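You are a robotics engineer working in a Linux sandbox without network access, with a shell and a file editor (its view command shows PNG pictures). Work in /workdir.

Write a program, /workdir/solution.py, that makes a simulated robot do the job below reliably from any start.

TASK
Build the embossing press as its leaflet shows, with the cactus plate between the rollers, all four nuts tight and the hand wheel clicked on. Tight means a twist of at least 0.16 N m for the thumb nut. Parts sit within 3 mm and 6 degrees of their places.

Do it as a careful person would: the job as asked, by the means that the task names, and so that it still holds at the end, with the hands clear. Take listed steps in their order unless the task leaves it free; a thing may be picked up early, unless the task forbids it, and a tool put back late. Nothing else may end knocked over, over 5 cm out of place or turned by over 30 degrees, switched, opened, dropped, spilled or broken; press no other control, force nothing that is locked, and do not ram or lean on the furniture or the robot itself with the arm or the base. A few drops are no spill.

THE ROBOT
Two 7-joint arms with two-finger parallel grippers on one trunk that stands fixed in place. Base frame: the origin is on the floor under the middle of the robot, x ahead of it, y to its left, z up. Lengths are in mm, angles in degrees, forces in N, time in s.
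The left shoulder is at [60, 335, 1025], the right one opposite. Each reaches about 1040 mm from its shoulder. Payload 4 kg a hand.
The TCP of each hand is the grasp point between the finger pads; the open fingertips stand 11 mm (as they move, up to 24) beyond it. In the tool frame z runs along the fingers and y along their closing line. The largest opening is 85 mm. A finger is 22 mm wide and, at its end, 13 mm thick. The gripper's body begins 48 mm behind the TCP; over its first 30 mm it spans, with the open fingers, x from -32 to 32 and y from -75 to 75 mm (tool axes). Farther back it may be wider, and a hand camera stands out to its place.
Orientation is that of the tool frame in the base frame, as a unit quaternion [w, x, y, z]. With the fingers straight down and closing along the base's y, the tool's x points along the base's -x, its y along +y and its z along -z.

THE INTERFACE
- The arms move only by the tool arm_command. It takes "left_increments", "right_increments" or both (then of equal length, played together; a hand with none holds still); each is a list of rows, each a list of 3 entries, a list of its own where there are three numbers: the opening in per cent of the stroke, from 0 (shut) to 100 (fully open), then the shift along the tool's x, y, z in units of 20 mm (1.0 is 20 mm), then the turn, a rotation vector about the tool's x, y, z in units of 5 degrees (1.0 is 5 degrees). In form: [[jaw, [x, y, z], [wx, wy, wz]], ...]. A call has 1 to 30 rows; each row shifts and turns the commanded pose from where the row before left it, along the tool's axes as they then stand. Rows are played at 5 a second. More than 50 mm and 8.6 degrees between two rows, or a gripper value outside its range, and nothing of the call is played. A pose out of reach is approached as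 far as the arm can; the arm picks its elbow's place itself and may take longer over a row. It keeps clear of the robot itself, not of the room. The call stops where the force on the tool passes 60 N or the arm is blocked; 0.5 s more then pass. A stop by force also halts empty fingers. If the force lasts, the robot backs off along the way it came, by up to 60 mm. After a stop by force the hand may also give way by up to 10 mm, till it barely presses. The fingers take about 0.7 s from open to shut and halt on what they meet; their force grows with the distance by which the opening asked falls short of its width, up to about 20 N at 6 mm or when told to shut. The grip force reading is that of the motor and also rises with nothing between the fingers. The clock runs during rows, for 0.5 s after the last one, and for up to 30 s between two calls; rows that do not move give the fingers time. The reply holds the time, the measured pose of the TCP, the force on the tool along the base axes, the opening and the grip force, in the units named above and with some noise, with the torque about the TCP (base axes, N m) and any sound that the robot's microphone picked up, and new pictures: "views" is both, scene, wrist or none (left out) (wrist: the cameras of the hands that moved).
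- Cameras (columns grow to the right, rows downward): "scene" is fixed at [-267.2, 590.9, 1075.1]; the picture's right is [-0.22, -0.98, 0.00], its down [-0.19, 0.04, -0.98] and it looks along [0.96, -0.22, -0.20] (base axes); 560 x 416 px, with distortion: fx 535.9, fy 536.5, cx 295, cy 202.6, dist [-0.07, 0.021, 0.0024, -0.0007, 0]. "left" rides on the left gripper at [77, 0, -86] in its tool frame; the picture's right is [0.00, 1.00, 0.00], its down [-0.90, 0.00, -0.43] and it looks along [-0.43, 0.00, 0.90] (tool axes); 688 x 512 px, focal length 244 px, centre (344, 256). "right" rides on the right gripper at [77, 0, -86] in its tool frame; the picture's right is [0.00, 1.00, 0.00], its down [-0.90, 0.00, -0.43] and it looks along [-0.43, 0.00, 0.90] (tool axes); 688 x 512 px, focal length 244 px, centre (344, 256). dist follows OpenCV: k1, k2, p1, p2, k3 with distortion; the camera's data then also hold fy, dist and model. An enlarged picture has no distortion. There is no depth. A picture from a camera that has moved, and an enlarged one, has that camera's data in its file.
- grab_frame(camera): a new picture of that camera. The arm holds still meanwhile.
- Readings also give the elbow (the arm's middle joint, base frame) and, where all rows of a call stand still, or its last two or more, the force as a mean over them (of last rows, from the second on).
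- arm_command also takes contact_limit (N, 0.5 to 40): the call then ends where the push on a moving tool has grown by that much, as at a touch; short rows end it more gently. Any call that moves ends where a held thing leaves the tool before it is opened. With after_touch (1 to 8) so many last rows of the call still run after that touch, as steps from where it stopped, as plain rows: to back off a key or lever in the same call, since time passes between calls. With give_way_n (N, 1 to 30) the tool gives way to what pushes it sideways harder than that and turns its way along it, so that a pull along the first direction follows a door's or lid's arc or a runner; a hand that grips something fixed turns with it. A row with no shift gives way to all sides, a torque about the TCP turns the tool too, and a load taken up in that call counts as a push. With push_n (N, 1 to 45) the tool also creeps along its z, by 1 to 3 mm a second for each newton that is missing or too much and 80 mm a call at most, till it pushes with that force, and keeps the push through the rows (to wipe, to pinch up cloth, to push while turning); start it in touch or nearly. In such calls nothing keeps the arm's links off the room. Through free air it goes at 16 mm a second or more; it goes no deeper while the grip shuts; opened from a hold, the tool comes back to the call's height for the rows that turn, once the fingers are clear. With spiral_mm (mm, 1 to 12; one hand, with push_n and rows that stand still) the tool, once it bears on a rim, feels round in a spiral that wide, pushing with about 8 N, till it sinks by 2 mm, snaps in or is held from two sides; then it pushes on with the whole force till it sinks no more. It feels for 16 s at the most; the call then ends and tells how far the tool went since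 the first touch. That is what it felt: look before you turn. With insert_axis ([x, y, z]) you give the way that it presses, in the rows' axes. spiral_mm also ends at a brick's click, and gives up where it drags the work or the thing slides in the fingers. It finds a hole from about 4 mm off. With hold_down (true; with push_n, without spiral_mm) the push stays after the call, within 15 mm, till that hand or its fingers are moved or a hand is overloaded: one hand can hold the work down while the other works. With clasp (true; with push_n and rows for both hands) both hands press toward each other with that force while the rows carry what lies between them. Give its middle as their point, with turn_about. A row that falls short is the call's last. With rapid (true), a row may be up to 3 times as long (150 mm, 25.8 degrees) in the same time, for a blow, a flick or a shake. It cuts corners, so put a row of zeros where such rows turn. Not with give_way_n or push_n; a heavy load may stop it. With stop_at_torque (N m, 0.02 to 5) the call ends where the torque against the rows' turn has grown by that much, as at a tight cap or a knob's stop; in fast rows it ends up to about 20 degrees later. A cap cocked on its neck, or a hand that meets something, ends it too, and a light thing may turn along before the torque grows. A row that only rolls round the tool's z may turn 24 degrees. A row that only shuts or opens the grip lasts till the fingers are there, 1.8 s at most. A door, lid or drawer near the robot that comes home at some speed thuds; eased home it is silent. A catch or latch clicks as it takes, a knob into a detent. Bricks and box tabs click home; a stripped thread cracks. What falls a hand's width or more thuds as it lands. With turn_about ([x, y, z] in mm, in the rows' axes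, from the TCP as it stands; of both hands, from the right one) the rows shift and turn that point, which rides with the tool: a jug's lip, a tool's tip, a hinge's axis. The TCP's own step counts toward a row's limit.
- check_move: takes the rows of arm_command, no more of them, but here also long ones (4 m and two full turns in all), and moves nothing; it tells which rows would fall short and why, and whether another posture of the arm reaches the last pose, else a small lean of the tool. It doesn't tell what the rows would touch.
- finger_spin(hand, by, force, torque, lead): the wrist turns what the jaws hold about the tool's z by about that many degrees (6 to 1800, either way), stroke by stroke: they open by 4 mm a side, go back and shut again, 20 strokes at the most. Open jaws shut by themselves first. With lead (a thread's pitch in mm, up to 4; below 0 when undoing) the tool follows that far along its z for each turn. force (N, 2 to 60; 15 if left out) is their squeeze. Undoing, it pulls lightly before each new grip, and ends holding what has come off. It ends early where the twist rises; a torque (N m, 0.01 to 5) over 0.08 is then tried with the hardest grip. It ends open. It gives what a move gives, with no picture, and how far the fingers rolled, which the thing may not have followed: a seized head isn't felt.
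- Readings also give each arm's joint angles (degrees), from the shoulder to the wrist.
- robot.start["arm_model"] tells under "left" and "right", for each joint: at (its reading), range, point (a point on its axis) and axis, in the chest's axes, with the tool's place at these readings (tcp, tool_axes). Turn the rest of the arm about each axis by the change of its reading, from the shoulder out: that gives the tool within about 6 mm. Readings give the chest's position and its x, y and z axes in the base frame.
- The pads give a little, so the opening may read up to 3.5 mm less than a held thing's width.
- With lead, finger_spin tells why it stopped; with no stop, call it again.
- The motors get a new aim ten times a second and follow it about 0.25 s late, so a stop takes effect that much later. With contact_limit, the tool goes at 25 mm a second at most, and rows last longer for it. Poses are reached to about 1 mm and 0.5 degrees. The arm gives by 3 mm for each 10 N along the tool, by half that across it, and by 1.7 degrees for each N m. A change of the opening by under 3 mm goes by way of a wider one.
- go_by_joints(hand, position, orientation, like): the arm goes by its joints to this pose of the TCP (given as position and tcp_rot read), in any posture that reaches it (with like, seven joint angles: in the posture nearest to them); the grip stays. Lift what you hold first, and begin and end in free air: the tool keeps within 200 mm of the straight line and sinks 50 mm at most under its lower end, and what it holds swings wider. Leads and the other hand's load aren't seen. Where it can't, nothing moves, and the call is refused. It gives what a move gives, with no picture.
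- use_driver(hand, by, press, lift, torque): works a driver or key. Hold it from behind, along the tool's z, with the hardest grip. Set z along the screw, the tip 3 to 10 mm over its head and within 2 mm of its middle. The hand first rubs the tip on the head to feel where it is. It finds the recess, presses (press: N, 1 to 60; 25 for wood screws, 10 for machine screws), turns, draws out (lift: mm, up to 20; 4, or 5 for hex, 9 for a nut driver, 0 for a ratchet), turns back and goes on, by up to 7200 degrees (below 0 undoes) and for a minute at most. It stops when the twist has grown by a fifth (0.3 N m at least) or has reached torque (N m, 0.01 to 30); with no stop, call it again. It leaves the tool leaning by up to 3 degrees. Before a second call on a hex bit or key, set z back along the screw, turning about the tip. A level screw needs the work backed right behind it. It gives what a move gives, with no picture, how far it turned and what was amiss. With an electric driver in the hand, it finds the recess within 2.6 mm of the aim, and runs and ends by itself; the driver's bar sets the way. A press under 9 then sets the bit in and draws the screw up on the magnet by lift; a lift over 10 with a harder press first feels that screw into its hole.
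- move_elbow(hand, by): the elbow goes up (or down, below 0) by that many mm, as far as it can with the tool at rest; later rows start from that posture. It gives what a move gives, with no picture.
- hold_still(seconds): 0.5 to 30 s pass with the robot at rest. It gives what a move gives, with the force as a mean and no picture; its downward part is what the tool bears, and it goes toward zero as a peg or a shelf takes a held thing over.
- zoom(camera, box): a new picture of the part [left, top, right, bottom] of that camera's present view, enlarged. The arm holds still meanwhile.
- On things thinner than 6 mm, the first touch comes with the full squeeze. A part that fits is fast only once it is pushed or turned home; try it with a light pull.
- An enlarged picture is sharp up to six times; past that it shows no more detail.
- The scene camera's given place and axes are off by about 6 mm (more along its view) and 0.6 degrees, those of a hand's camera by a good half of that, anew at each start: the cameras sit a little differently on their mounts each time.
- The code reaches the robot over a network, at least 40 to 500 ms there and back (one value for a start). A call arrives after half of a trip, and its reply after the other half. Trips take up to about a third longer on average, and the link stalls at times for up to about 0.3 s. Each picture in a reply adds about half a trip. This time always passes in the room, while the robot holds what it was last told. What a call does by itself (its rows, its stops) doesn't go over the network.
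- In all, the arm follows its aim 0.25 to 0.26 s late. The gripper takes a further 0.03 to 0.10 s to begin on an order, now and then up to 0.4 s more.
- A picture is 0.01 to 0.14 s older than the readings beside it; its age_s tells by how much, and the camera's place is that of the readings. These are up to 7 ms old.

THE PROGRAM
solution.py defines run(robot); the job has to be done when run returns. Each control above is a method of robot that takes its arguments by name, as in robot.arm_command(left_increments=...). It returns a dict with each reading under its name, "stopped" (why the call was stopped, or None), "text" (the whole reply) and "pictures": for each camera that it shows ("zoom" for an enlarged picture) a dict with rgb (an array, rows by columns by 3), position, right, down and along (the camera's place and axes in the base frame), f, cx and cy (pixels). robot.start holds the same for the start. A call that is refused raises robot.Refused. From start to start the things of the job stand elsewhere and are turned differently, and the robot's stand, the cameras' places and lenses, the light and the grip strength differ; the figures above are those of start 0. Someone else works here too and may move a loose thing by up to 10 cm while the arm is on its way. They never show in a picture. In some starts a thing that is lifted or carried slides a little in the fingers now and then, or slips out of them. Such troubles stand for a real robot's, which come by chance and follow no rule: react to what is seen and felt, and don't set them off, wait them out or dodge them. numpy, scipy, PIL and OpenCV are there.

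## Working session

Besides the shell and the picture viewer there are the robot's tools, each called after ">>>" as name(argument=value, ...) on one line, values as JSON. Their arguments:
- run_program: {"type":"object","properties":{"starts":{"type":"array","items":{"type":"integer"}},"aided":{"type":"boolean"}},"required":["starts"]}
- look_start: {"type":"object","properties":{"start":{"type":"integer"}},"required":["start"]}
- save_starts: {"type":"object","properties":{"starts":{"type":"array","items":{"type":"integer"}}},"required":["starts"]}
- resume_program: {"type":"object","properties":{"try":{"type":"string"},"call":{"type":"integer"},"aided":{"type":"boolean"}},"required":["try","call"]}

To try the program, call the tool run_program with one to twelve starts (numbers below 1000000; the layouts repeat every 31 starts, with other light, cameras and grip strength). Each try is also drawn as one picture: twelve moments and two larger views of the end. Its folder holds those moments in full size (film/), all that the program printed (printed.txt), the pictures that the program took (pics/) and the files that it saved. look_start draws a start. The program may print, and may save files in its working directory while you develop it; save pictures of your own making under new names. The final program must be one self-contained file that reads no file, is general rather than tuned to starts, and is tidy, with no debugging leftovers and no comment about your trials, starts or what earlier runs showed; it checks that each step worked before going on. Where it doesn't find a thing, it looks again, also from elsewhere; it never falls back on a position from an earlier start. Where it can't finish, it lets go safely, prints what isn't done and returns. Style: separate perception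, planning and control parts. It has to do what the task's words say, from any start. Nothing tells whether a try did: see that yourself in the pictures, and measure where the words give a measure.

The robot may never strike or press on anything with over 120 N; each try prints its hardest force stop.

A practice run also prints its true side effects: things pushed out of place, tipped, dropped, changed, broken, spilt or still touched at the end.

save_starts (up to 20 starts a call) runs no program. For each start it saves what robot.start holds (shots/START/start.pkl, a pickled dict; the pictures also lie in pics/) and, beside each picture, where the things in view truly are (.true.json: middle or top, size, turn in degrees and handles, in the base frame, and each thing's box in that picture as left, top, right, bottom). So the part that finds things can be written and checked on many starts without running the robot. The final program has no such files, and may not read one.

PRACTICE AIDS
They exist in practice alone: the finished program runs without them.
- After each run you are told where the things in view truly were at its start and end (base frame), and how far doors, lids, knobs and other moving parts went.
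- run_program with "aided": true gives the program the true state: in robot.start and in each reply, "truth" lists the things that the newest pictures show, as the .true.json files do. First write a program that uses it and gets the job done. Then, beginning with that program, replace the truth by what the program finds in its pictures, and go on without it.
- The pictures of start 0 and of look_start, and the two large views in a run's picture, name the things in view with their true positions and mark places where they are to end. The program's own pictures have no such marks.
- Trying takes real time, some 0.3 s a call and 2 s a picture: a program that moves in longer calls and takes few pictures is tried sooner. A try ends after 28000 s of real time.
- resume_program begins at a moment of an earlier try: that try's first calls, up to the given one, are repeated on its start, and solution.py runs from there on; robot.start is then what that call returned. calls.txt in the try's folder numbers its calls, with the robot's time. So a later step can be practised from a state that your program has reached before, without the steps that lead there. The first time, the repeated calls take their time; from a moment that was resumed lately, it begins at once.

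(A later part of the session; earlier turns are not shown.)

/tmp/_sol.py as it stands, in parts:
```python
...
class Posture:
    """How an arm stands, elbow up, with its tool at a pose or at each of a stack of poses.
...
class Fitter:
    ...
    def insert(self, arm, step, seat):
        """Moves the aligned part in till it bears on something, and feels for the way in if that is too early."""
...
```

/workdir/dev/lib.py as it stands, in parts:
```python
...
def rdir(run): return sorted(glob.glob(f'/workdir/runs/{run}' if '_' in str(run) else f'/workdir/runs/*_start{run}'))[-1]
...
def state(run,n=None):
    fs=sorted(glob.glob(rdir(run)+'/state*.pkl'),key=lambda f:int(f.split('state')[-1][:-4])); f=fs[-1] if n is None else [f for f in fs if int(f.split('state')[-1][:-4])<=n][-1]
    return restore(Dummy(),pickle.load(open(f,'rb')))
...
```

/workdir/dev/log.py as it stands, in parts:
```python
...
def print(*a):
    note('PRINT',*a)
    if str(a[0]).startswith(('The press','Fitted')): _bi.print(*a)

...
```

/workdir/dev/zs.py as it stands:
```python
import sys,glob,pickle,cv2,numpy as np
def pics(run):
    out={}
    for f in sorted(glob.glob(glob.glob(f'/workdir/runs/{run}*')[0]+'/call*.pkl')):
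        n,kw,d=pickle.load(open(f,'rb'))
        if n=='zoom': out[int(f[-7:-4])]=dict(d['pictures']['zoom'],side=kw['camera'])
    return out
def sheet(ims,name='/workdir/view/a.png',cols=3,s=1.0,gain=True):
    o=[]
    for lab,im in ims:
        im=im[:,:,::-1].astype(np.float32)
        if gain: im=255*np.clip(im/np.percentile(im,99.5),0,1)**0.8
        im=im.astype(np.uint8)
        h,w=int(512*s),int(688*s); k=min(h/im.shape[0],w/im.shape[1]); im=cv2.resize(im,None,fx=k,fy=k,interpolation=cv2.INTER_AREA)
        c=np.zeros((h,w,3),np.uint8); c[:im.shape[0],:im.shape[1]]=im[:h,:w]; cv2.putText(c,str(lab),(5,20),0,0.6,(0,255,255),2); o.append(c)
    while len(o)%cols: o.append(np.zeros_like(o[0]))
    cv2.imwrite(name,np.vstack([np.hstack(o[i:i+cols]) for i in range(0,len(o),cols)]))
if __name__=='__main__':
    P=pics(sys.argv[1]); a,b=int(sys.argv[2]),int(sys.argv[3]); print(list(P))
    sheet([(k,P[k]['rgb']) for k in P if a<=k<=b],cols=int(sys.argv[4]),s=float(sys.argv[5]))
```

```bash
cd /workdir && export OMP_NUM_THREADS=1 OPENBLAS_NUM_THREADS=1 && grep -v "^   \|Not done" runs/028_start160/log.txt | head -50 | cut -c1-200; echo; grep -B12 -m1 "no way to its rest" runs/028_start169/log.txt | cut -c1-220; python3 - <<'E'
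import sys; sys.path.insert(0,'/workdir/dev')
from lib import *
for r in ('028_start168','028_start160'):
    d=pickle.load(open(rdir(r)+'/call000.pkl','rb'))[2]; print(d['left_joint angles'],d['right_joint angles'])
b=state('028_start169'); print(b.arms[0].joints,Posture(b.arms[0].shoulder,b.arms[0].aim).joints)
E
```

```text
route [-582.5 -803.8 345.0 175.4 0.0 -180.0]
#1 go_by_joints {'hand': 'left'} t=6.8 r4.1 c4 [454.5, 306.1, 1079.0] F[0.0, 0.2, 0.8] T[0.01, 0.0, -0.04] gap 85.1 j7 67.3 j6 81.0 
#2 go_by_joints {'hand': 'left'} t=10.9 r4.4 c4 [295.8, 534.6, 1085.4] F[0.6, -0.1, -0.2] T[-0.01, 0.03, 0.0] gap 85.1 j7 1.2 j6 80.7 
route [10.8 103.5 337.0 -44.7 0.0 -179.9] [-3.6 -68.2 207.0 87.0 -5.6 180.0]
#3 go_by_joints {'hand': 'right'} t=14.7 r1.7 c5 [512.0, -528.9, 1077.3] F[-0.6, 0.7, 0.5] T[0.0, -0.04, 0.01] gap 85.1 j7 -155.3 j6 86.6 
#4 go_by_joints {'hand': 'right'} t=21.2 r4.2 c5 [401.9, -396.4, 947.9] F[0.0, 0.3, 0.1] T[-0.01, -0.01, -0.01] gap 85.1 j7 -44.1 j6 50.1 
#5 zoom {} t=None r3.1 c5  
route [-57.8 -90.2 180.7 67.9 -7.1 172.7]
#6 go_by_joints {'hand': 'right'} t=25.2 r3.1 c6 [432.9, -337.3, 921.6] F[-0.2, 0.6, -0.1] T[-0.01, 0.0, 0.01] gap 85.1 j7 -78.9 j6 57.8 
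#7 zoom {} t=None r2.0 c6  
route [-122.2 -20.3 163.0 87.6 10.0 177.5]
#8 go_by_joints {'hand': 'right'} t=28.4 r2.3 c6 [528.5, -342.6, 902.2] F[-0.2, -0.6, -0.6] T[0.04, 0.0, 0.02] gap 85.1 j7 -40.1 j6 68.8 
#9 zoom {} t=None r3.6 c6  
route [94.0 16.6 186.1 138.7 -5.1 162.7]
#10 go_by_joints {'hand': 'right'} t=31.8 r1.9 c6 [402.0, -519.8, 925.1] F[1.2, 0.2, -0.1] T[0.03, -0.01, 0.04] gap 85.1 j7 3.7 j6 37.9 
#11 zoom {} t=None r2.2 c6  
route [14.9 -7.7 201.2 -134.8 17.7 174.0]
#12 go_by_joints {'hand': 'right'} t=36.7 r3.2 c6 [440.1, -447.0, 940.8] F[0.0, 0.1, 0.5] T[0.02, -0.02, 0.0] gap 85.1 j7 79.1 j6 45.8 
#13 zoom {} t=None r3.4 c6  
calibration right [ 0. -0.] [2.9 -3.7 -0.0 -1.4 0.0 0.0] [0.6 1.3 0.9 1.4 -0.0 -0.1] 0.6425782883302987 1398
route [-58.3 78.2 291.2 -94.0 -4.8 -168.0]
#14 go_by_joints {'hand': 'right'} t=42.3 r4.4 c8 [547.7, -458.1, 1031.0] F[-0.1, -0.5, -1.1] T[-0.03, 0.02, 0.02] gap 85.1 j7 139.8 j6 95.9 
#15 zoom {} t=None r3.0 c8  
route [223.9 43.1 295.9 -113.2 -0.9 -168.9]
#16 go_by_joints {'hand': 'right'} t=45.1 r1.5 c8 [320.3, -627.9, 1035.6] F[0.4, 0.5, 1.1] T[0.03, 0.0, -0.01] gap 85.1 j7 150.3 j6 79.8 
#17 zoom {} t=None r1.6 c8  
route [309.7 165.9 302.3 -153.5 4.5 173.4]
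#18 go_by_joints {'hand': 'right'} t=47.4 r1.3 c8 [341.9, -776.1, 1042.3] F[0.0, -0.4, 0.3] T[-0.02, 0.02, -0.02] gap 85.1 j7 129.3 j6 71.4 
#19 zoom {} t=None r1.4 c8  
route [-242.1 97.0 316.7 -92.3 -4.0 169.9] [-242.1 97.0 291.7 -92.3 -4.0 169.9]
#20 go_by_joints {'hand': 'right'} t=51.2 r2.0 c8 [694.4, -345.6, 1056.1] F[-0.2, 0.4, 0.8] T[0.0, 0.01, -0.01] gap 85.1 j7 135.3 j6 92.9 
#21 go_by_joints {'hand': 'right'} t=52.3 r0.7 c8 [694.2, -344.9, 1031.5] F[0.4, 0.6, 0.8] T[0.0, 0.0, 0.02] gap 85.1 j7 136.7 j6 88.2 
#22 zoom {} t=None r2.8 c8  
route [-232.2 136.2 292.2 -172.2 -4.0 168.1]
#23 go_by_joints {'hand': 'right'} t=57.9 r2.6 c9 [713.5, -379.6, 1032.4] F[-1.2, -0.2, 0.4] T[-0.05, 0.01, -0.01] gap 85.1 j7 53.3 j6 76.8 
#24 zoom {} t=None r2.5 c9  
survey 
  leaflet [9.2 159.6 0.0 0.3 0.0 0.0] 1.00 
  leaflet [-629.2 148.9 0.0 0.1 -0.0 0.0] 1.00 
  garden board [-395.1 -7.9 10.5 0.3 -0.3 -0.1] 0.67 
  cactus plate [19.9 121.1 21.2 -0.6 -1.2 10.7] 0.89 
  hand wheel [280.9 95.9 31.1 -9.0 0.0 -0.1] 0.75 
  black roller [-238.5 -30.3 20.8 176.8 0.0 -0.0] 0.83 
  feed table [-19.7 -84.3 3.2 -173.2 0.2 -0.1] 0.77 
  feed table [261.1 198.0 3.1 -89.4 0.2 -0.0] 0.88 
  cap bar [-76.6 65.3 5.0 179.5 0.0 -0.0] 0.83 
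  cap bar [344.8 -27.8 5.0 -118.1 0.1 -0.0] 0.93 
  bearing block [143.5 68.6 16.0 -38.5 0.1 -0.0] 0.82 
  bearing block [262.5 -66.0 16.0 -38.9 -0.0 0.1] 0.92 
  bearing block [321.5 171.4 16.0 -109.0 0.2 -0.0] 0.76 

route [-260.0 -40.0 113.1 -33.0 2.4 180.0] [-325.7 259.6 88.1 -33.0 2.4 180.0]
route [-260.0 -40.0 102.6 -33.0 -5.6 180.0] [-315.4 252.9 77.6 -33.0 -5.6 180.0]
route [-260.0 -40.0 102.6 -13.0 -5.6 180.0] [-324.6 231.0 77.6 -13.0 -5.6 180.0]
route [-260.0 -40.0 113.1 -13.0 2.4 180.0] [-336.6 233.8 88.1 -13.0 2.4 180.0]
route [-260.0 -40.0 94.0 -13.0 -13.6 180.0] [-311.4 228.0 69.0 -13.0 -13.6 180.0]
route [-260.0 -40.0 102.6 7.0 -5.6 180.0] [-325.9 207.3 77.6 7.0 -5.6 180.0]
route [-260.0 -40.0 113.1 7.0 2.4 180.0] [-338.1 205.8 88.1 7.0 2.4 180.0]
route [-260.0 -40.0 94.0 7.0 -13.6 180.0] [-312.4 209.0 69.0 7.0 -13.6 180.0]
route [-317.2 -96.5 345.0 85.0 0.0 180.0]
route [-263.9 -105.9 345.0 75.0 0.0 180.0]
route [-213.2 -124.4 345.0 65.0 0.0 180.0]
route [-166.4 -151.4 345.0 55.0 0.0 180.0]
PRINT the left arm finds no way to its rest
[47.4, 36.9, 3.0, 53.3, -1.8, 89.8, 135.0] [29.0, 16.3, 64.4, 84.6, -14.7, 88.2, -145.1]
[48.3, 23.4, -0.5, 75.3, 0.2, 81.3, 131.3] [0.6, 29.3, 41.0, 77.8, -19.1, 79.7, -140.0]
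[ 39.6  47.1 -61.7  90.6  43.1  68.7 170.2] [   4.72   31.43    0.     92.33   -0.94   55.97 -154.02]
```

```bash
cd /workdir && export OMP_NUM_THREADS=1 OPENBLAS_NUM_THREADS=1 && python3 dev/s.py 028_start170 'block' 70 | cut -c1-200; grep -A30 "^survey" runs/028_start170/log.txt | grep "^  [a-z]"
```

```text
22 STEP lower back block 22
26 inspected [-29.9 63.7 16.1 175.6 0 -0] 0.95
26 STAGING bearing block left [0 5.3 19.7 90 15 180] [-29.5 68.9 35.8 85.6 15 180] [171.6 44.6 35.7 30 15 180] 44 36.15
29 hover [-29.9 63.7 16.5 175.7 0.1 -0.1] 0.93 106 (0.43, 0.18)
35 in hand [0.4 -0.3 0.3 0.2 0.1 0.1] 0.90 64
38 in hand [0 0 0 0 0.1 0] 0.92 63
42 STEP lower back block 42
46 inspected [215.1 -12 16 -160.6 0 -0.1] 0.90
46 TRANSFER left [0 0 27 180 0 180] [215.1 -12.1 43 19.4 0 -179.9] [0 40 53 0 0 180] [ 0.  0. 30.] 35 35 7.42
48 hover [214.3 -12.3 15.8 -160.1 -0.2 -0.1] 0.95 119 (0.88, 0.57)
54 in hand [0 0.4 -0.3 0.1 -0.3 -0] 0.93 81
59 in hand [0 0 0 0 -0.1 0.1] 0.92 81
61 inserted -1.32 [0.2 0.5 1.3 0.2 0 0] [-3.53 -2.83  2.3 ]
62    slid [0.1 0 -0.1 0 1.5 -0.1] 0.65 6 firm 0.64 6
62 in hand [0 0 0 0 0 -0] 0.64 6
62 to go -1.32
66 SEAT lower back block [0.1 0.5 0.4 -0.3 0.1 0.7] 1.07 39
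66 STEP lower front block 66
70 inspected [166.9 42.1 16 -59.9 0.2 0] 0.95
70 STAGING bearing block left [0 0 20 180 0 180] [167 42.1 36 120.1 -0.2 180] [182 -27 36 0 0 180] 35 3.83
72 hover [167.3 41.7 16 -59.6 -0.1 -0] 0.95 119 (0.60, 0.48)
78 in hand [0.5 0.5 0.1 -0.1 -0.3 0] 0.94 61
80 in hand [0 0 0 -0.1 -0.1 0] 0.94 62
84 STEP lower front block 84
88 inspected [184.1 -26 16.1 -180 0.1 -0] 0.95
88 STAGING bearing block left [0 0 20 180 0 180] [184.1 -26 36 0 -0.1 -180] [170 -30 36 0 0 180] 35 2.67
90 hover [183.6 -26.2 16 180 -0.1 -0.1] 0.95 120 (0.58, 0.28)
96 in hand [0.8 0.4 -0.3 -0.2 -0.2 0.1] 0.94 61
98 in hand [0 0 0 0 -0.1 0] 0.94 62
102 STEP lower front block 102
106 inspected [170.5 -30.4 16 180 -0.1 -0.2] 0.94
106 STAGING bearing block left [0 0 20 180 0 180] [170.6 -30.4 36 0 0.1 -179.8] [170 -30 36 0 0 180] 35 2.70
108 hover [169.9 -30.3 15.9 -179.9 -0.3 -0.1] 0.95 119 (0.66, 0.30)
114 in hand [-0.2 0.4 0.2 0 -0.3 -0.1] 0.94 63
116 in hand [0 0 0 0 -0.1 -0] 0.94 63
120 STEP lower front block 120
124 inspected [171 -28.9 16 -179.7 -0.1 -0] 0.96
124 STAGING bearing block left [0 0 20 180 0 180] [171.1 -28.9 36 0.3 0.1 -180] [170 -30 36 0 0 180] 35 2.65
126 hover [170 -29.4 15.9 -179.9 -0.3 -0] 0.95 120 (1.14, 0.34)
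132 in hand [-0.2 0.4 -0.2 0 -0.3 -0.1] 0.94 63
134 in hand [0 0 0 0 -0.1 -0] 0.94 64
138 STEP lower front block 138
142 inspected [171.4 -30.1 16.1 -179.8 0.1 -0] 0.96
142 STAGING bearing block left [0 0 20 180 0 180] [171.4 -30.1 36 0.2 -0.1 -180] [170 -30 36 0 0 180] 35 2.67
144 hover [170.4 -30 16 -179.9 -0.2 0] 0.95 119 (1.02, 0.26)
150 in hand [0 0.4 -0.3 -0.1 -0.3 -0.1] 0.94 64
152 in hand [0.1 0 -0.1 0 -0.1 -0] 0.94 64
156 STEP lower front block 156
160 inspected [171.5 -30.7 16 -179.9 0 -0.1] 0.93
160 STAGING bearing block left [0 0 20 180 0 180] [171.5 -30.7 36 0.1 0 -179.9] [170 -30 36 0 0 180] 35 2.68
162 hover [171.5 -29.7 15.9 -179.7 -0.2 -0.2] 0.95 118 (0.95, 0.30)
168 in hand [1.1 0.4 0 0.1 -0.3 -0] 0.94 61
170 in hand [0 0 0 0 -0.1 -0] 0.94 62
174 STEP lower front block 174
178 inspected [171.6 -29.7 16 -179.7 -0.1 -0] 0.96
178 STAGING bearing block left [0 0 20 180 0 180] [171.6 -29.7 36 0.3 0.1 -180] [170 -30 36 0 0 180] 35 2.67
180 hover [171 -30.3 15.9 -179.8 -0.3 -0.1] 0.95 120 (0.83, 0.29)
186 in hand [0.6 0.4 -0.3 -0.2 -0.3 0.1] 0.94 62
188 in hand [0.1 0 -0.1 0 -0.1 -0] 0.94 62
192 STEP lower front block 192
196 inspected [171.5 -29.7 16 179.8 0.1 -0] 0.96
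196 STAGING bearing block left [0 0 20 180 0 180] [171.4 -29.7 36 -0.2 -0.1 -180] [170 -30 36 0 0 180] 35 2.68
198 hover [170.3 -29.4 16.1 179.9 -0.1 -0.1] 0.95 119 (1.20, 0.22)
204 in hand [-0.9 0.4 0.3 0 -0.4 -0.1] 0.94 63
206 in hand [-0.1 0 0.1 0 -0.1 -0] 0.94 64
210 STEP lower front block 210
214 inspected [171.7 -31.2 16 -179.7 0 -0.1] 0.94
214 STAGING bearing block left [0 0 20 180 0 180] [171.7 -31.2 36 0.3 0 -179.9] [170 -30 36 0 0 180] 35 2.69
216 hover [171.1 -30.4 16 -179.6 -0.2 -0.2] 0.95 118 (0.96, 0.21)
222 in hand [0.3 0.4 -0.5 -0.3 -0.4 0.2] 0.94 62
  leaflet [0.1 161.5 -0.0 0.3 -0.0 0.0] 1.00 
  leaflet [-638.6 162.0 -0.0 0.3 0.0 -0.0] 1.00 
  garden board [-409.6 -6.0 10.2 0.1 0.1 -0.1] 0.78 
  cactus plate [-0.2 115.0 18.8 180.0 -0.0 -0.1] 0.79 
  hand wheel [302.3 120.3 31.0 10.3 0.0 0.0] 0.82 
  black roller [-259.0 -52.3 20.9 -174.0 -0.0 0.0] 0.76 
  feed table [33.6 -96.5 13.7 -9.9 -0.9 -0.8] 0.85 
  feed table [-295.3 184.5 15.8 -116.9 -0.0 0.8] 0.93 
  cap bar [-219.3 58.7 5.0 -169.0 -0.0 0.0] 0.92 
  cap bar [18.9 -86.7 5.0 -19.7 0.0 -0.0] 0.52 
  bearing block [215.9 -11.4 16.0 -160.6 -0.0 0.0] 0.80 
  bearing block [-30.4 64.1 16.0 176.0 -0.0 -0.0] 0.84 
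  bearing block [264.7 38.5 16.0 -12.8 -0.1 -0.0] 0.85 
  bearing block [315.2 -85.0 16.0 -27.1 -0.1 0.0] 0.82 
  thumb nut [14.0 -55.8 34.3 5.2 -59.0 -109.3] 0.74 
  thumb nut [57.2 -67.8 12.4 77.7 -80.6 2.3] 0.87 
  thumb nut [-344.4 178.2 7.0 -180.0 0.0 -0.0] 0.74 
  thumb nut [-261.4 120.1 7.0 -180.0 0.0 0.0] 0.72 
  steel roller [-189.7 -47.3 13.1 6.0 0.0 -0.3] 0.72
```

```bash
cd /workdir; wc -l src/*; ls runs | tail -15; cat src/60_arm.py
```

```text
   225 src/00_geometry.py
   277 src/10_models.py
   260 src/20_view.py
   514 src/30_scene.py
   295 src/40_planning.py
   459 src/50_grips.py
   160 src/60_arm.py
   200 src/65_lookout.py
   428 src/70_job.py
  2818 total
027_start156
027_start157
027_start159
028_start160
028_start161
028_start162
028_start164
028_start165
028_start166
028_start167
028_start168
028_start169
028_start170
028_start171
028_start176


# ======================================================================================
# Control: one arm
# ======================================================================================

SHOULDERS = {"left": (60, 335, 1025), "right": (60, -335, 1025)}
JOINT_SIGNS = {"left": np.array([-1, 1, 1, 1, 1, 1, 1]), "right": np.array([1, 1, -1, 1, -1, 1, -1])}


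class Trouble(Exception):
    """A step didn't go as planned."""


def camera_pose(picture):
    axes = np.array([picture[name] for name in ("right", "down", "along")]).T
    return pose(picture["position"], Rotation.from_matrix(axes).as_matrix())


class Arm:
    """Moves one arm, keeps track of where its tool is, and takes its pictures.

    base is the robot's pose, aim where the tool was told to be, and measured where it reads to be.
    While the hand is in among things, way_out is the pose to which it can go straight back. beside
    holds points on the rest of the robot, misses the poses at which a grip failed, and sounds what
    has been heard.
    """

    def __init__(self, robot, side):
        self.robot, self.side = robot, side
        self.outward = np.sign(SHOULDERS[side][1])
        self.base = shift(z=-BENCH_HEIGHT)
        self.opening, self.load, self.way_out = FULL_GAP, None, None
        self.calibrated = self.parked = False
        self.beside, self.misses, self.sounds = None, [], ""
        self.read(robot.start)
        self.aim = self.measured
        self.mount = inverse(self.measured) @ self.base @ camera_pose(robot.start["pictures"][side])
        self.tint = np.zeros(2)

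    @property
    def shoulder(self):
        return self.base @ pose(SHOULDERS[self.side])

    @property
    def boxes(self):
        return hand_boxes(round(self.gap)) + ([held_box(self.load.kind, self.load.hold)] if self.load else [])

    @property
    def holding(self):
        return self.load is not None and -4.5 < self.gap - self.load.width < 2.5

    def distance(self, point):
        """How far a point is from the shoulder, seen from above."""
        return length(self.shoulder[:2, 3] - point[:2])

    def rebase(self, press):
        """Goes over to the axes of the press, which has been found at this pose."""
        self.base, self.aim, self.measured = (inverse(press) @ matrix for matrix in (self.base, self.aim, self.measured))

    def read(self, reply):
        w, x, y, z = reply[self.side + "_tcp_rot"]
        self.measured = self.base @ pose(reply[self.side + "_position"], Rotation.from_quat([x, y, z, w]).as_matrix())
        self.gap = reply[self.side + "_finger_gap"]
        self.force = self.base[:3, :3] @ reply[self.side + "_force"]
        self.joints = JOINT_SIGNS[self.side] * reply[self.side + "_joint angles"]
        self.text = reply["text"]
        self.stopped = reply["stopped"] or ""
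        self.sounds += str(reply.get("heard", ""))

    def arrive(self, reply, goal):
        """Takes in the reply to a move; tells whether the goal was reached without a stop."""
        self.read(reply)
        self.parked = False
        reached = not self.stopped and not any(words in self.text for words in ("out of reach", "measured one"))
        self.aim = goal if reached and difference(goal, self.measured)[0] < 6 else self.measured
        return reached

    def play(self, poses, **options):
        """Runs straight from pose to pose; tells whether the last one was reached without a stop."""
        steps = [inverse(a) @ b for a, b in itertools.pairwise([self.aim, *poses])]
        rows = [[100 * self.opening / FULL_GAP, (step[:3, 3] / 20).tolist(), (rotation_vector(step) / 5).tolist()]
                for step in steps]
        for first in range(0, len(rows), 30):
            reply = self.robot.arm_command(**{self.side + "_increments": rows[first:first + 30]}, **options)
            if not self.arrive(reply, poses[first:first + 30][-1]):
                return False
        return True

    def move(self, goal, stride=15.0, **options):
        return self.play(interpolate(self.aim, goal, stride), **options)

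    def feel_in(self, direction, spiral):
        """Bears on along a direction, feeling round for the way in."""
        self.play([self.aim] * 3, push_n=10, insert_axis=(direction @ self.aim[:3, :3]).tolist(), spiral_mm=spiral)
        self.aim = self.measured

    def spin(self, **options):
        """Turns what is between the fingers, stroke by stroke; gives how far they rolled."""
        reply = self.robot.finger_spin(hand=self.side, **options)
        self.read(reply)
        self.aim, self.opening = self.measured, self.gap
        return abs(reply.get("fingers rolled", 0))

    def set_fingers(self, opening):
        self.opening = float(np.clip(opening, 0, FULL_GAP))
        self.play([self.aim] * 2)

    def shut_at_depth(self, width):
        """Shuts the fingers to a width step by step, drawing the hand back so that their tips keep their depth."""
        for gap in np.linspace(self.opening, width, int((self.opening - width) / 7) + 2)[1:]:
            drawn_back = self.aim @ shift(z=fingertip(self.opening) - fingertip(gap))
            self.opening = float(gap)
            self.play([drawn_back] * 2)

    def swing(self, goal, joints):
        """Goes by the joints to a pose, in the posture nearest to these angles; tells whether the robot would."""
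        target = inverse(self.base) @ goal
        x, y, z, w = Rotation.from_matrix(target[:3, :3]).as_quat().tolist()
        try:
            reply = self.robot.go_by_joints(hand=self.side, position=target[:3, 3].tolist(), orientation=[w, x, y, z],
                                            like=(JOINT_SIGNS[self.side] * joints).tolist())
        except self.robot.Refused:
            note("refused", show(goal), _sys.exc_info()[1])
            return False
        if not self.arrive(reply, goal):
            raise Trouble(f"the {self.side} arm was stopped on its way")
        return True

    def go_by_joints(self, goal, halvings=3):
        """Swings the joints evenly to a pose, ending with the elbow up; tells whether the robot would.

        A wide swing, or one that it refuses as a whole, is made in two halves.
        """
        joints = Posture(self.shoulder, goal).joints
        if abs(joints - self.joints)[:6].max() < 60 and self.swing(goal, joints):
            return True
        halfway = links(self.shoulder, (self.joints + joints) / 2)[2]
        return halvings > 0 and all(self.go_by_joints(stop, halvings - 1) for stop in (halfway, goal))

    def travel(self, goal, obstacles):
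        """Goes to a pose by a clear way; tells whether there was one."""
        stops = Routes(self, goal, obstacles).first()
        note("route", *[show(stop) for stop in stops or ()])
        return bool(stops) and all(self.go_by_joints(stop) for stop in stops)

    def view(self, picture):
        return View(picture, between(self.aim, self.measured, 0.25) @ self.mount, self.mount, self.gap, self.tint)

    def zoom(self, points):
        """An enlarged picture that takes in the points, as far as the camera sees them."""
        lens = self.robot.start["pictures"][self.side]
        size = np.array(lens["rgb"].shape[1::-1])
        local = apply(inverse(self.aim @ self.mount), points)
        pixels = np.clip(local[:, :2] / np.maximum(local[:, 2:], 1) * lens["f"] + size / 2, 0, size)
        low, high = pixels.min(0), pixels.max(0)
        half = size * np.clip(((high - low) / size).max(), 1 / 6, 1) / 2
        centre = np.clip((low + high) / 2, half, size - half)
        box = [int(round(value)) for value in (*(centre - half), *(centre + half))]
        return self.view(self.robot.zoom(camera=self.side, box=box)["pictures"]["zoom"])
```

```bash
cd /workdir; cat src/65_lookout.py
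```

```text
# ======================================================================================
# Control: looking round
# ======================================================================================

ZONES = [((0, 10), (190, 145)), ((260, -20), (135, 115)), ((280, 190), (115, 130)),
         ((-300, -15), (170, 115)), ((-300, 190), (130, 140))]
BOARD_ZONE = ((-400, 0), (90, 115))
PRESS_TOP = np.array(list(itertools.product((-60, 60), (-48, 48), (30, 96))))


def patch(centre, half):
    """A grid of points over a level rectangle."""
    return np.array([(centre[0] + s * half[0], centre[1] + t * half[1], 0)
                     for s in (-1, -0.5, 0, 0.5, 1) for t in (-1, -0.5, 0, 0.5, 1)])


def around(thing, margin):
    """Points that take in a thing with a margin round it."""
    corners = thing.kind.shape.corners
    box = apply(thing.place, list(itertools.product(*zip(corners.min(0), corners.max(0)))))
    return box + margin * unit((box - thing.position) * [1, 1, 0])


class Lookout:
    """Takes the hands' cameras to where they are needed, and keeps the scene up to date."""

    def __init__(self, robot):
        self.robot = robot
        self.scene = Scene()
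        self.arms = [Arm(robot, side) for side in SHOULDERS]
        self.sightings = []

    def obstacles(self):
        return Obstacles(self.scene.clouds())

    def first_views(self):
        """Yields sets of views from where the robot stands: those of the start, then with the wrists rolled."""
        pictures = dict(self.robot.start["pictures"])
        for roll in (0, 70, -140):
            for arm in self.arms if roll else ():
                arm.move(arm.aim @ turn(Z, roll), contact_limit=6)
                pictures[arm.side] = self.robot.grab_frame(camera=arm.side)["pictures"][arm.side]
            overview = View(pictures["scene"], self.arms[0].base @ camera_pose(pictures["scene"]))
            yield [arm.view(pictures[arm.side]) for arm in self.arms] + [overview]

    def find_press(self):
        """Finds the frame roughly, and puts the arm that is nearer to it first."""
        for views in self.first_views():
            press = find_frame(views, self.arms[0].base)
            if press is not None:
                self.rebase(press)
                self.arms.sort(key=lambda arm: arm.distance(np.zeros(3)))
                return
        raise Trouble("the press's frame can't be found")

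    def rebase(self, press):
        for arm in self.arms:
            if not arm.calibrated:
                arm.rebase(press)
        for arm, other in itertools.permutations(self.arms):
            arm.beside = rest_of_robot(other)

    def engage(self, arm):
        """Gets the other arm out of the way, and makes sure that this one's camera is calibrated."""
        for other in self.arms:
            if other is not arm:
                self.park(other)
        if not arm.calibrated:
            self.calibrate(arm)

    def ready(self, arms):
        """Yields those of the arms that can be engaged, each when it is."""
        for arm in arms:
            try:
                self.engage(arm)
            except Trouble as trouble:
                print(trouble)
            else:
                yield arm

    def park(self, arm):
        if not arm.parked:
            if arm.load or not any(arm.travel(tool, self.obstacles()) for tool in parking_poses(arm)[:4]):
                raise Trouble(f"the {arm.side} arm finds no way to its rest")
            arm.parked = True

    def look(self, arm, points, distance, earlier=(), wish=None, frame=None):
        """A view of the points, or None if the arm can't get one. The picture takes in the frame points too."""
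        obstacles = self.obstacles()
        for tool in itertools.islice(viewpoints(arm, points, distance, obstacles, self.scene.hidden, earlier, wish), 8):
            if arm.travel(tool, obstacles):
                return arm.zoom(points if frame is None else frame)
        return None

    def calibrate(self, arm):
        """Finds the frame's pose, and the camera's seat and colour cast, from views of the frame at several rolls."""
        def wish(roll, side):
            def cost(tools, posture):
                cameras = tools @ CAMERA
                bearing = dot(unit(40 * Z - cameras[:, :3, 3]), cameras[:, :3, 0])
                return abs(posture.roll - roll) / 2 + 40 * abs(bearing - 0.5 * side)
            return cost

        eyes, top = [], apply(shift(z=40), patch((0, 0), (90, 45)))
        for distance in (240, 270, 220):
            if not self.arms[0].calibrated:
                view = self.look(arm, patch((0, 0), (150, 100)), distance + 60, eyes)
                press = view and find_frame([view], arm.base)
                self.rebase(np.eye(4) if press is None else press)
            views, sense = [], 1 if arm.joints[6] > 0 else -1
            for roll, side in ((80, 0), (20, 1), (-20, -1), (-80, 0)):
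                view = self.look(arm, top, distance, eyes[-1:], wish(sense * roll, side), FRAME.corners)
                if view:
                    views.append(view)
                    eyes.append(view.eye)
            if len(views) > 1:
                found = fit(FRAME, np.eye(4), views, (12, 8, 6, 4, 2, 1, 1), ON_BENCH, blockers=self.scene.solids()[1:],
                            calibrate=True)
                note("calibration", arm.side, self.scene.cast_of(views), show(found.place), show(found.mount), found.support, found.count)
                if found.support > 0.58:
                    self.rebase(found.place)
                    arm.mount, arm.tint, arm.calibrated = arm.mount @ found.mount, self.scene.cast_of(views), True
                    return
        raise Trouble(f"the {arm.side} camera gets no clear view of the frame")

    def glance(self, arm, points, distance, frame=None):
        """A view of the points from a side that they haven't been seen from, or None."""
        target = points.mean(0)
        earlier = [eye for eye, seen in self.sightings if length(seen - target) < 25]
        view = self.look(arm, points, distance, earlier[-5:], frame=frame)
        if view:
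            self.sightings.append((view.eye, target))
        return view

    def zone_view(self, centre, half, distance):
        arms = self.ready(arm for arm in self.arms if arm.distance(centre) < 1100)
        return next(filter(None, (self.glance(arm, patch(centre, half), distance) for arm in arms)), None)

    def survey(self):
        """Looks over the whole bench for the tall things and the parts."""
        self.engage(self.arms[0])
        views = []
        for zones in (ZONES, ZONES[2::2], ZONES[::2]):
            views += filter(None, (self.zone_view(*zone, 390) for zone in zones))
            leaflets = find_leaflets(views)
            if len(leaflets) >= LEAFLET.count:
                break
        self.scene.things += [Thing(LEAFLET, place) for place in leaflets]
        for view in views:
            self.scene.search(BOARD, [view])
        for _ in range(3):
            view = not self.scene.all(BOARD) and self.zone_view(*BOARD_ZONE, 390)
            if view:
                self.scene.search(BOARD, [view])
        for view in views:
            self.scene.update([view])
        note("survey", *[f"\n  {thing.kind.name} {show(thing.place)} {thing.score:.2f}" for thing in self.scene.things])

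    def hunt(self, kind, near):
        """Looks for a missing part, first round a point and then zone by zone; gives it, or None."""
        known = self.scene.all(kind)
        zones = sorted(ZONES, key=lambda zone: length(near[:2] - zone[0]))
        for centre, half in [(near[:2], (125, 125))] * 2 + zones * 2:
            view = self.zone_view(centre, half, 340)
            if view:
                self.scene.update([view], sought=kind)
                new = [thing for thing in self.scene.all(kind) if thing not in known]
                if new:
                    return max(new, key=by_score)
        return None

    def inspect(self, thing):
        """Looks closely at a thing from two sides. Gives it as it is found then, or None if it isn't there."""
        kind, point, thing.pixel = thing.kind, thing.position.copy(), np.inf
        for arm in self.ready(sorted(self.arms, key=lambda arm: max(arm.distance(point), 860))):
            views = [self.glance(arm, around(thing, 8), 150 + kind.radius, around(thing, 45)) for _ in range(2)]
            views = list(filter(None, views))
            if views:
                self.scene.update(views, sought=kind)
                found = min(self.scene.all(kind), key=lambda other: length(other.position - point), default=None)
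                if found is None or length(found.position - point) > kind.radius + 15:
                    return None
                if kind is PLATE:
                    found.place = self.scene.right_way_round(found, views)
                found.failures = max(found.failures, thing.failures)
                note("inspected", show(found.place), found.score)
                return found
        raise Trouble(f"no camera can be brought near the {kind.name}")

    def press_views(self):
        """Views of the press from three sides."""
        self.engage(self.arms[0])
        return list(filter(None, (self.glance(self.arms[0], PRESS_TOP, 220, FRAME.corners) for _ in range(3))))

    def missing_from_press(self, steps):
        """Those of the steps whose parts new views don't show in their seats."""
        views = self.press_views()
        return [step for step in steps if self.scene.shows_seated(step, views) is False]
```

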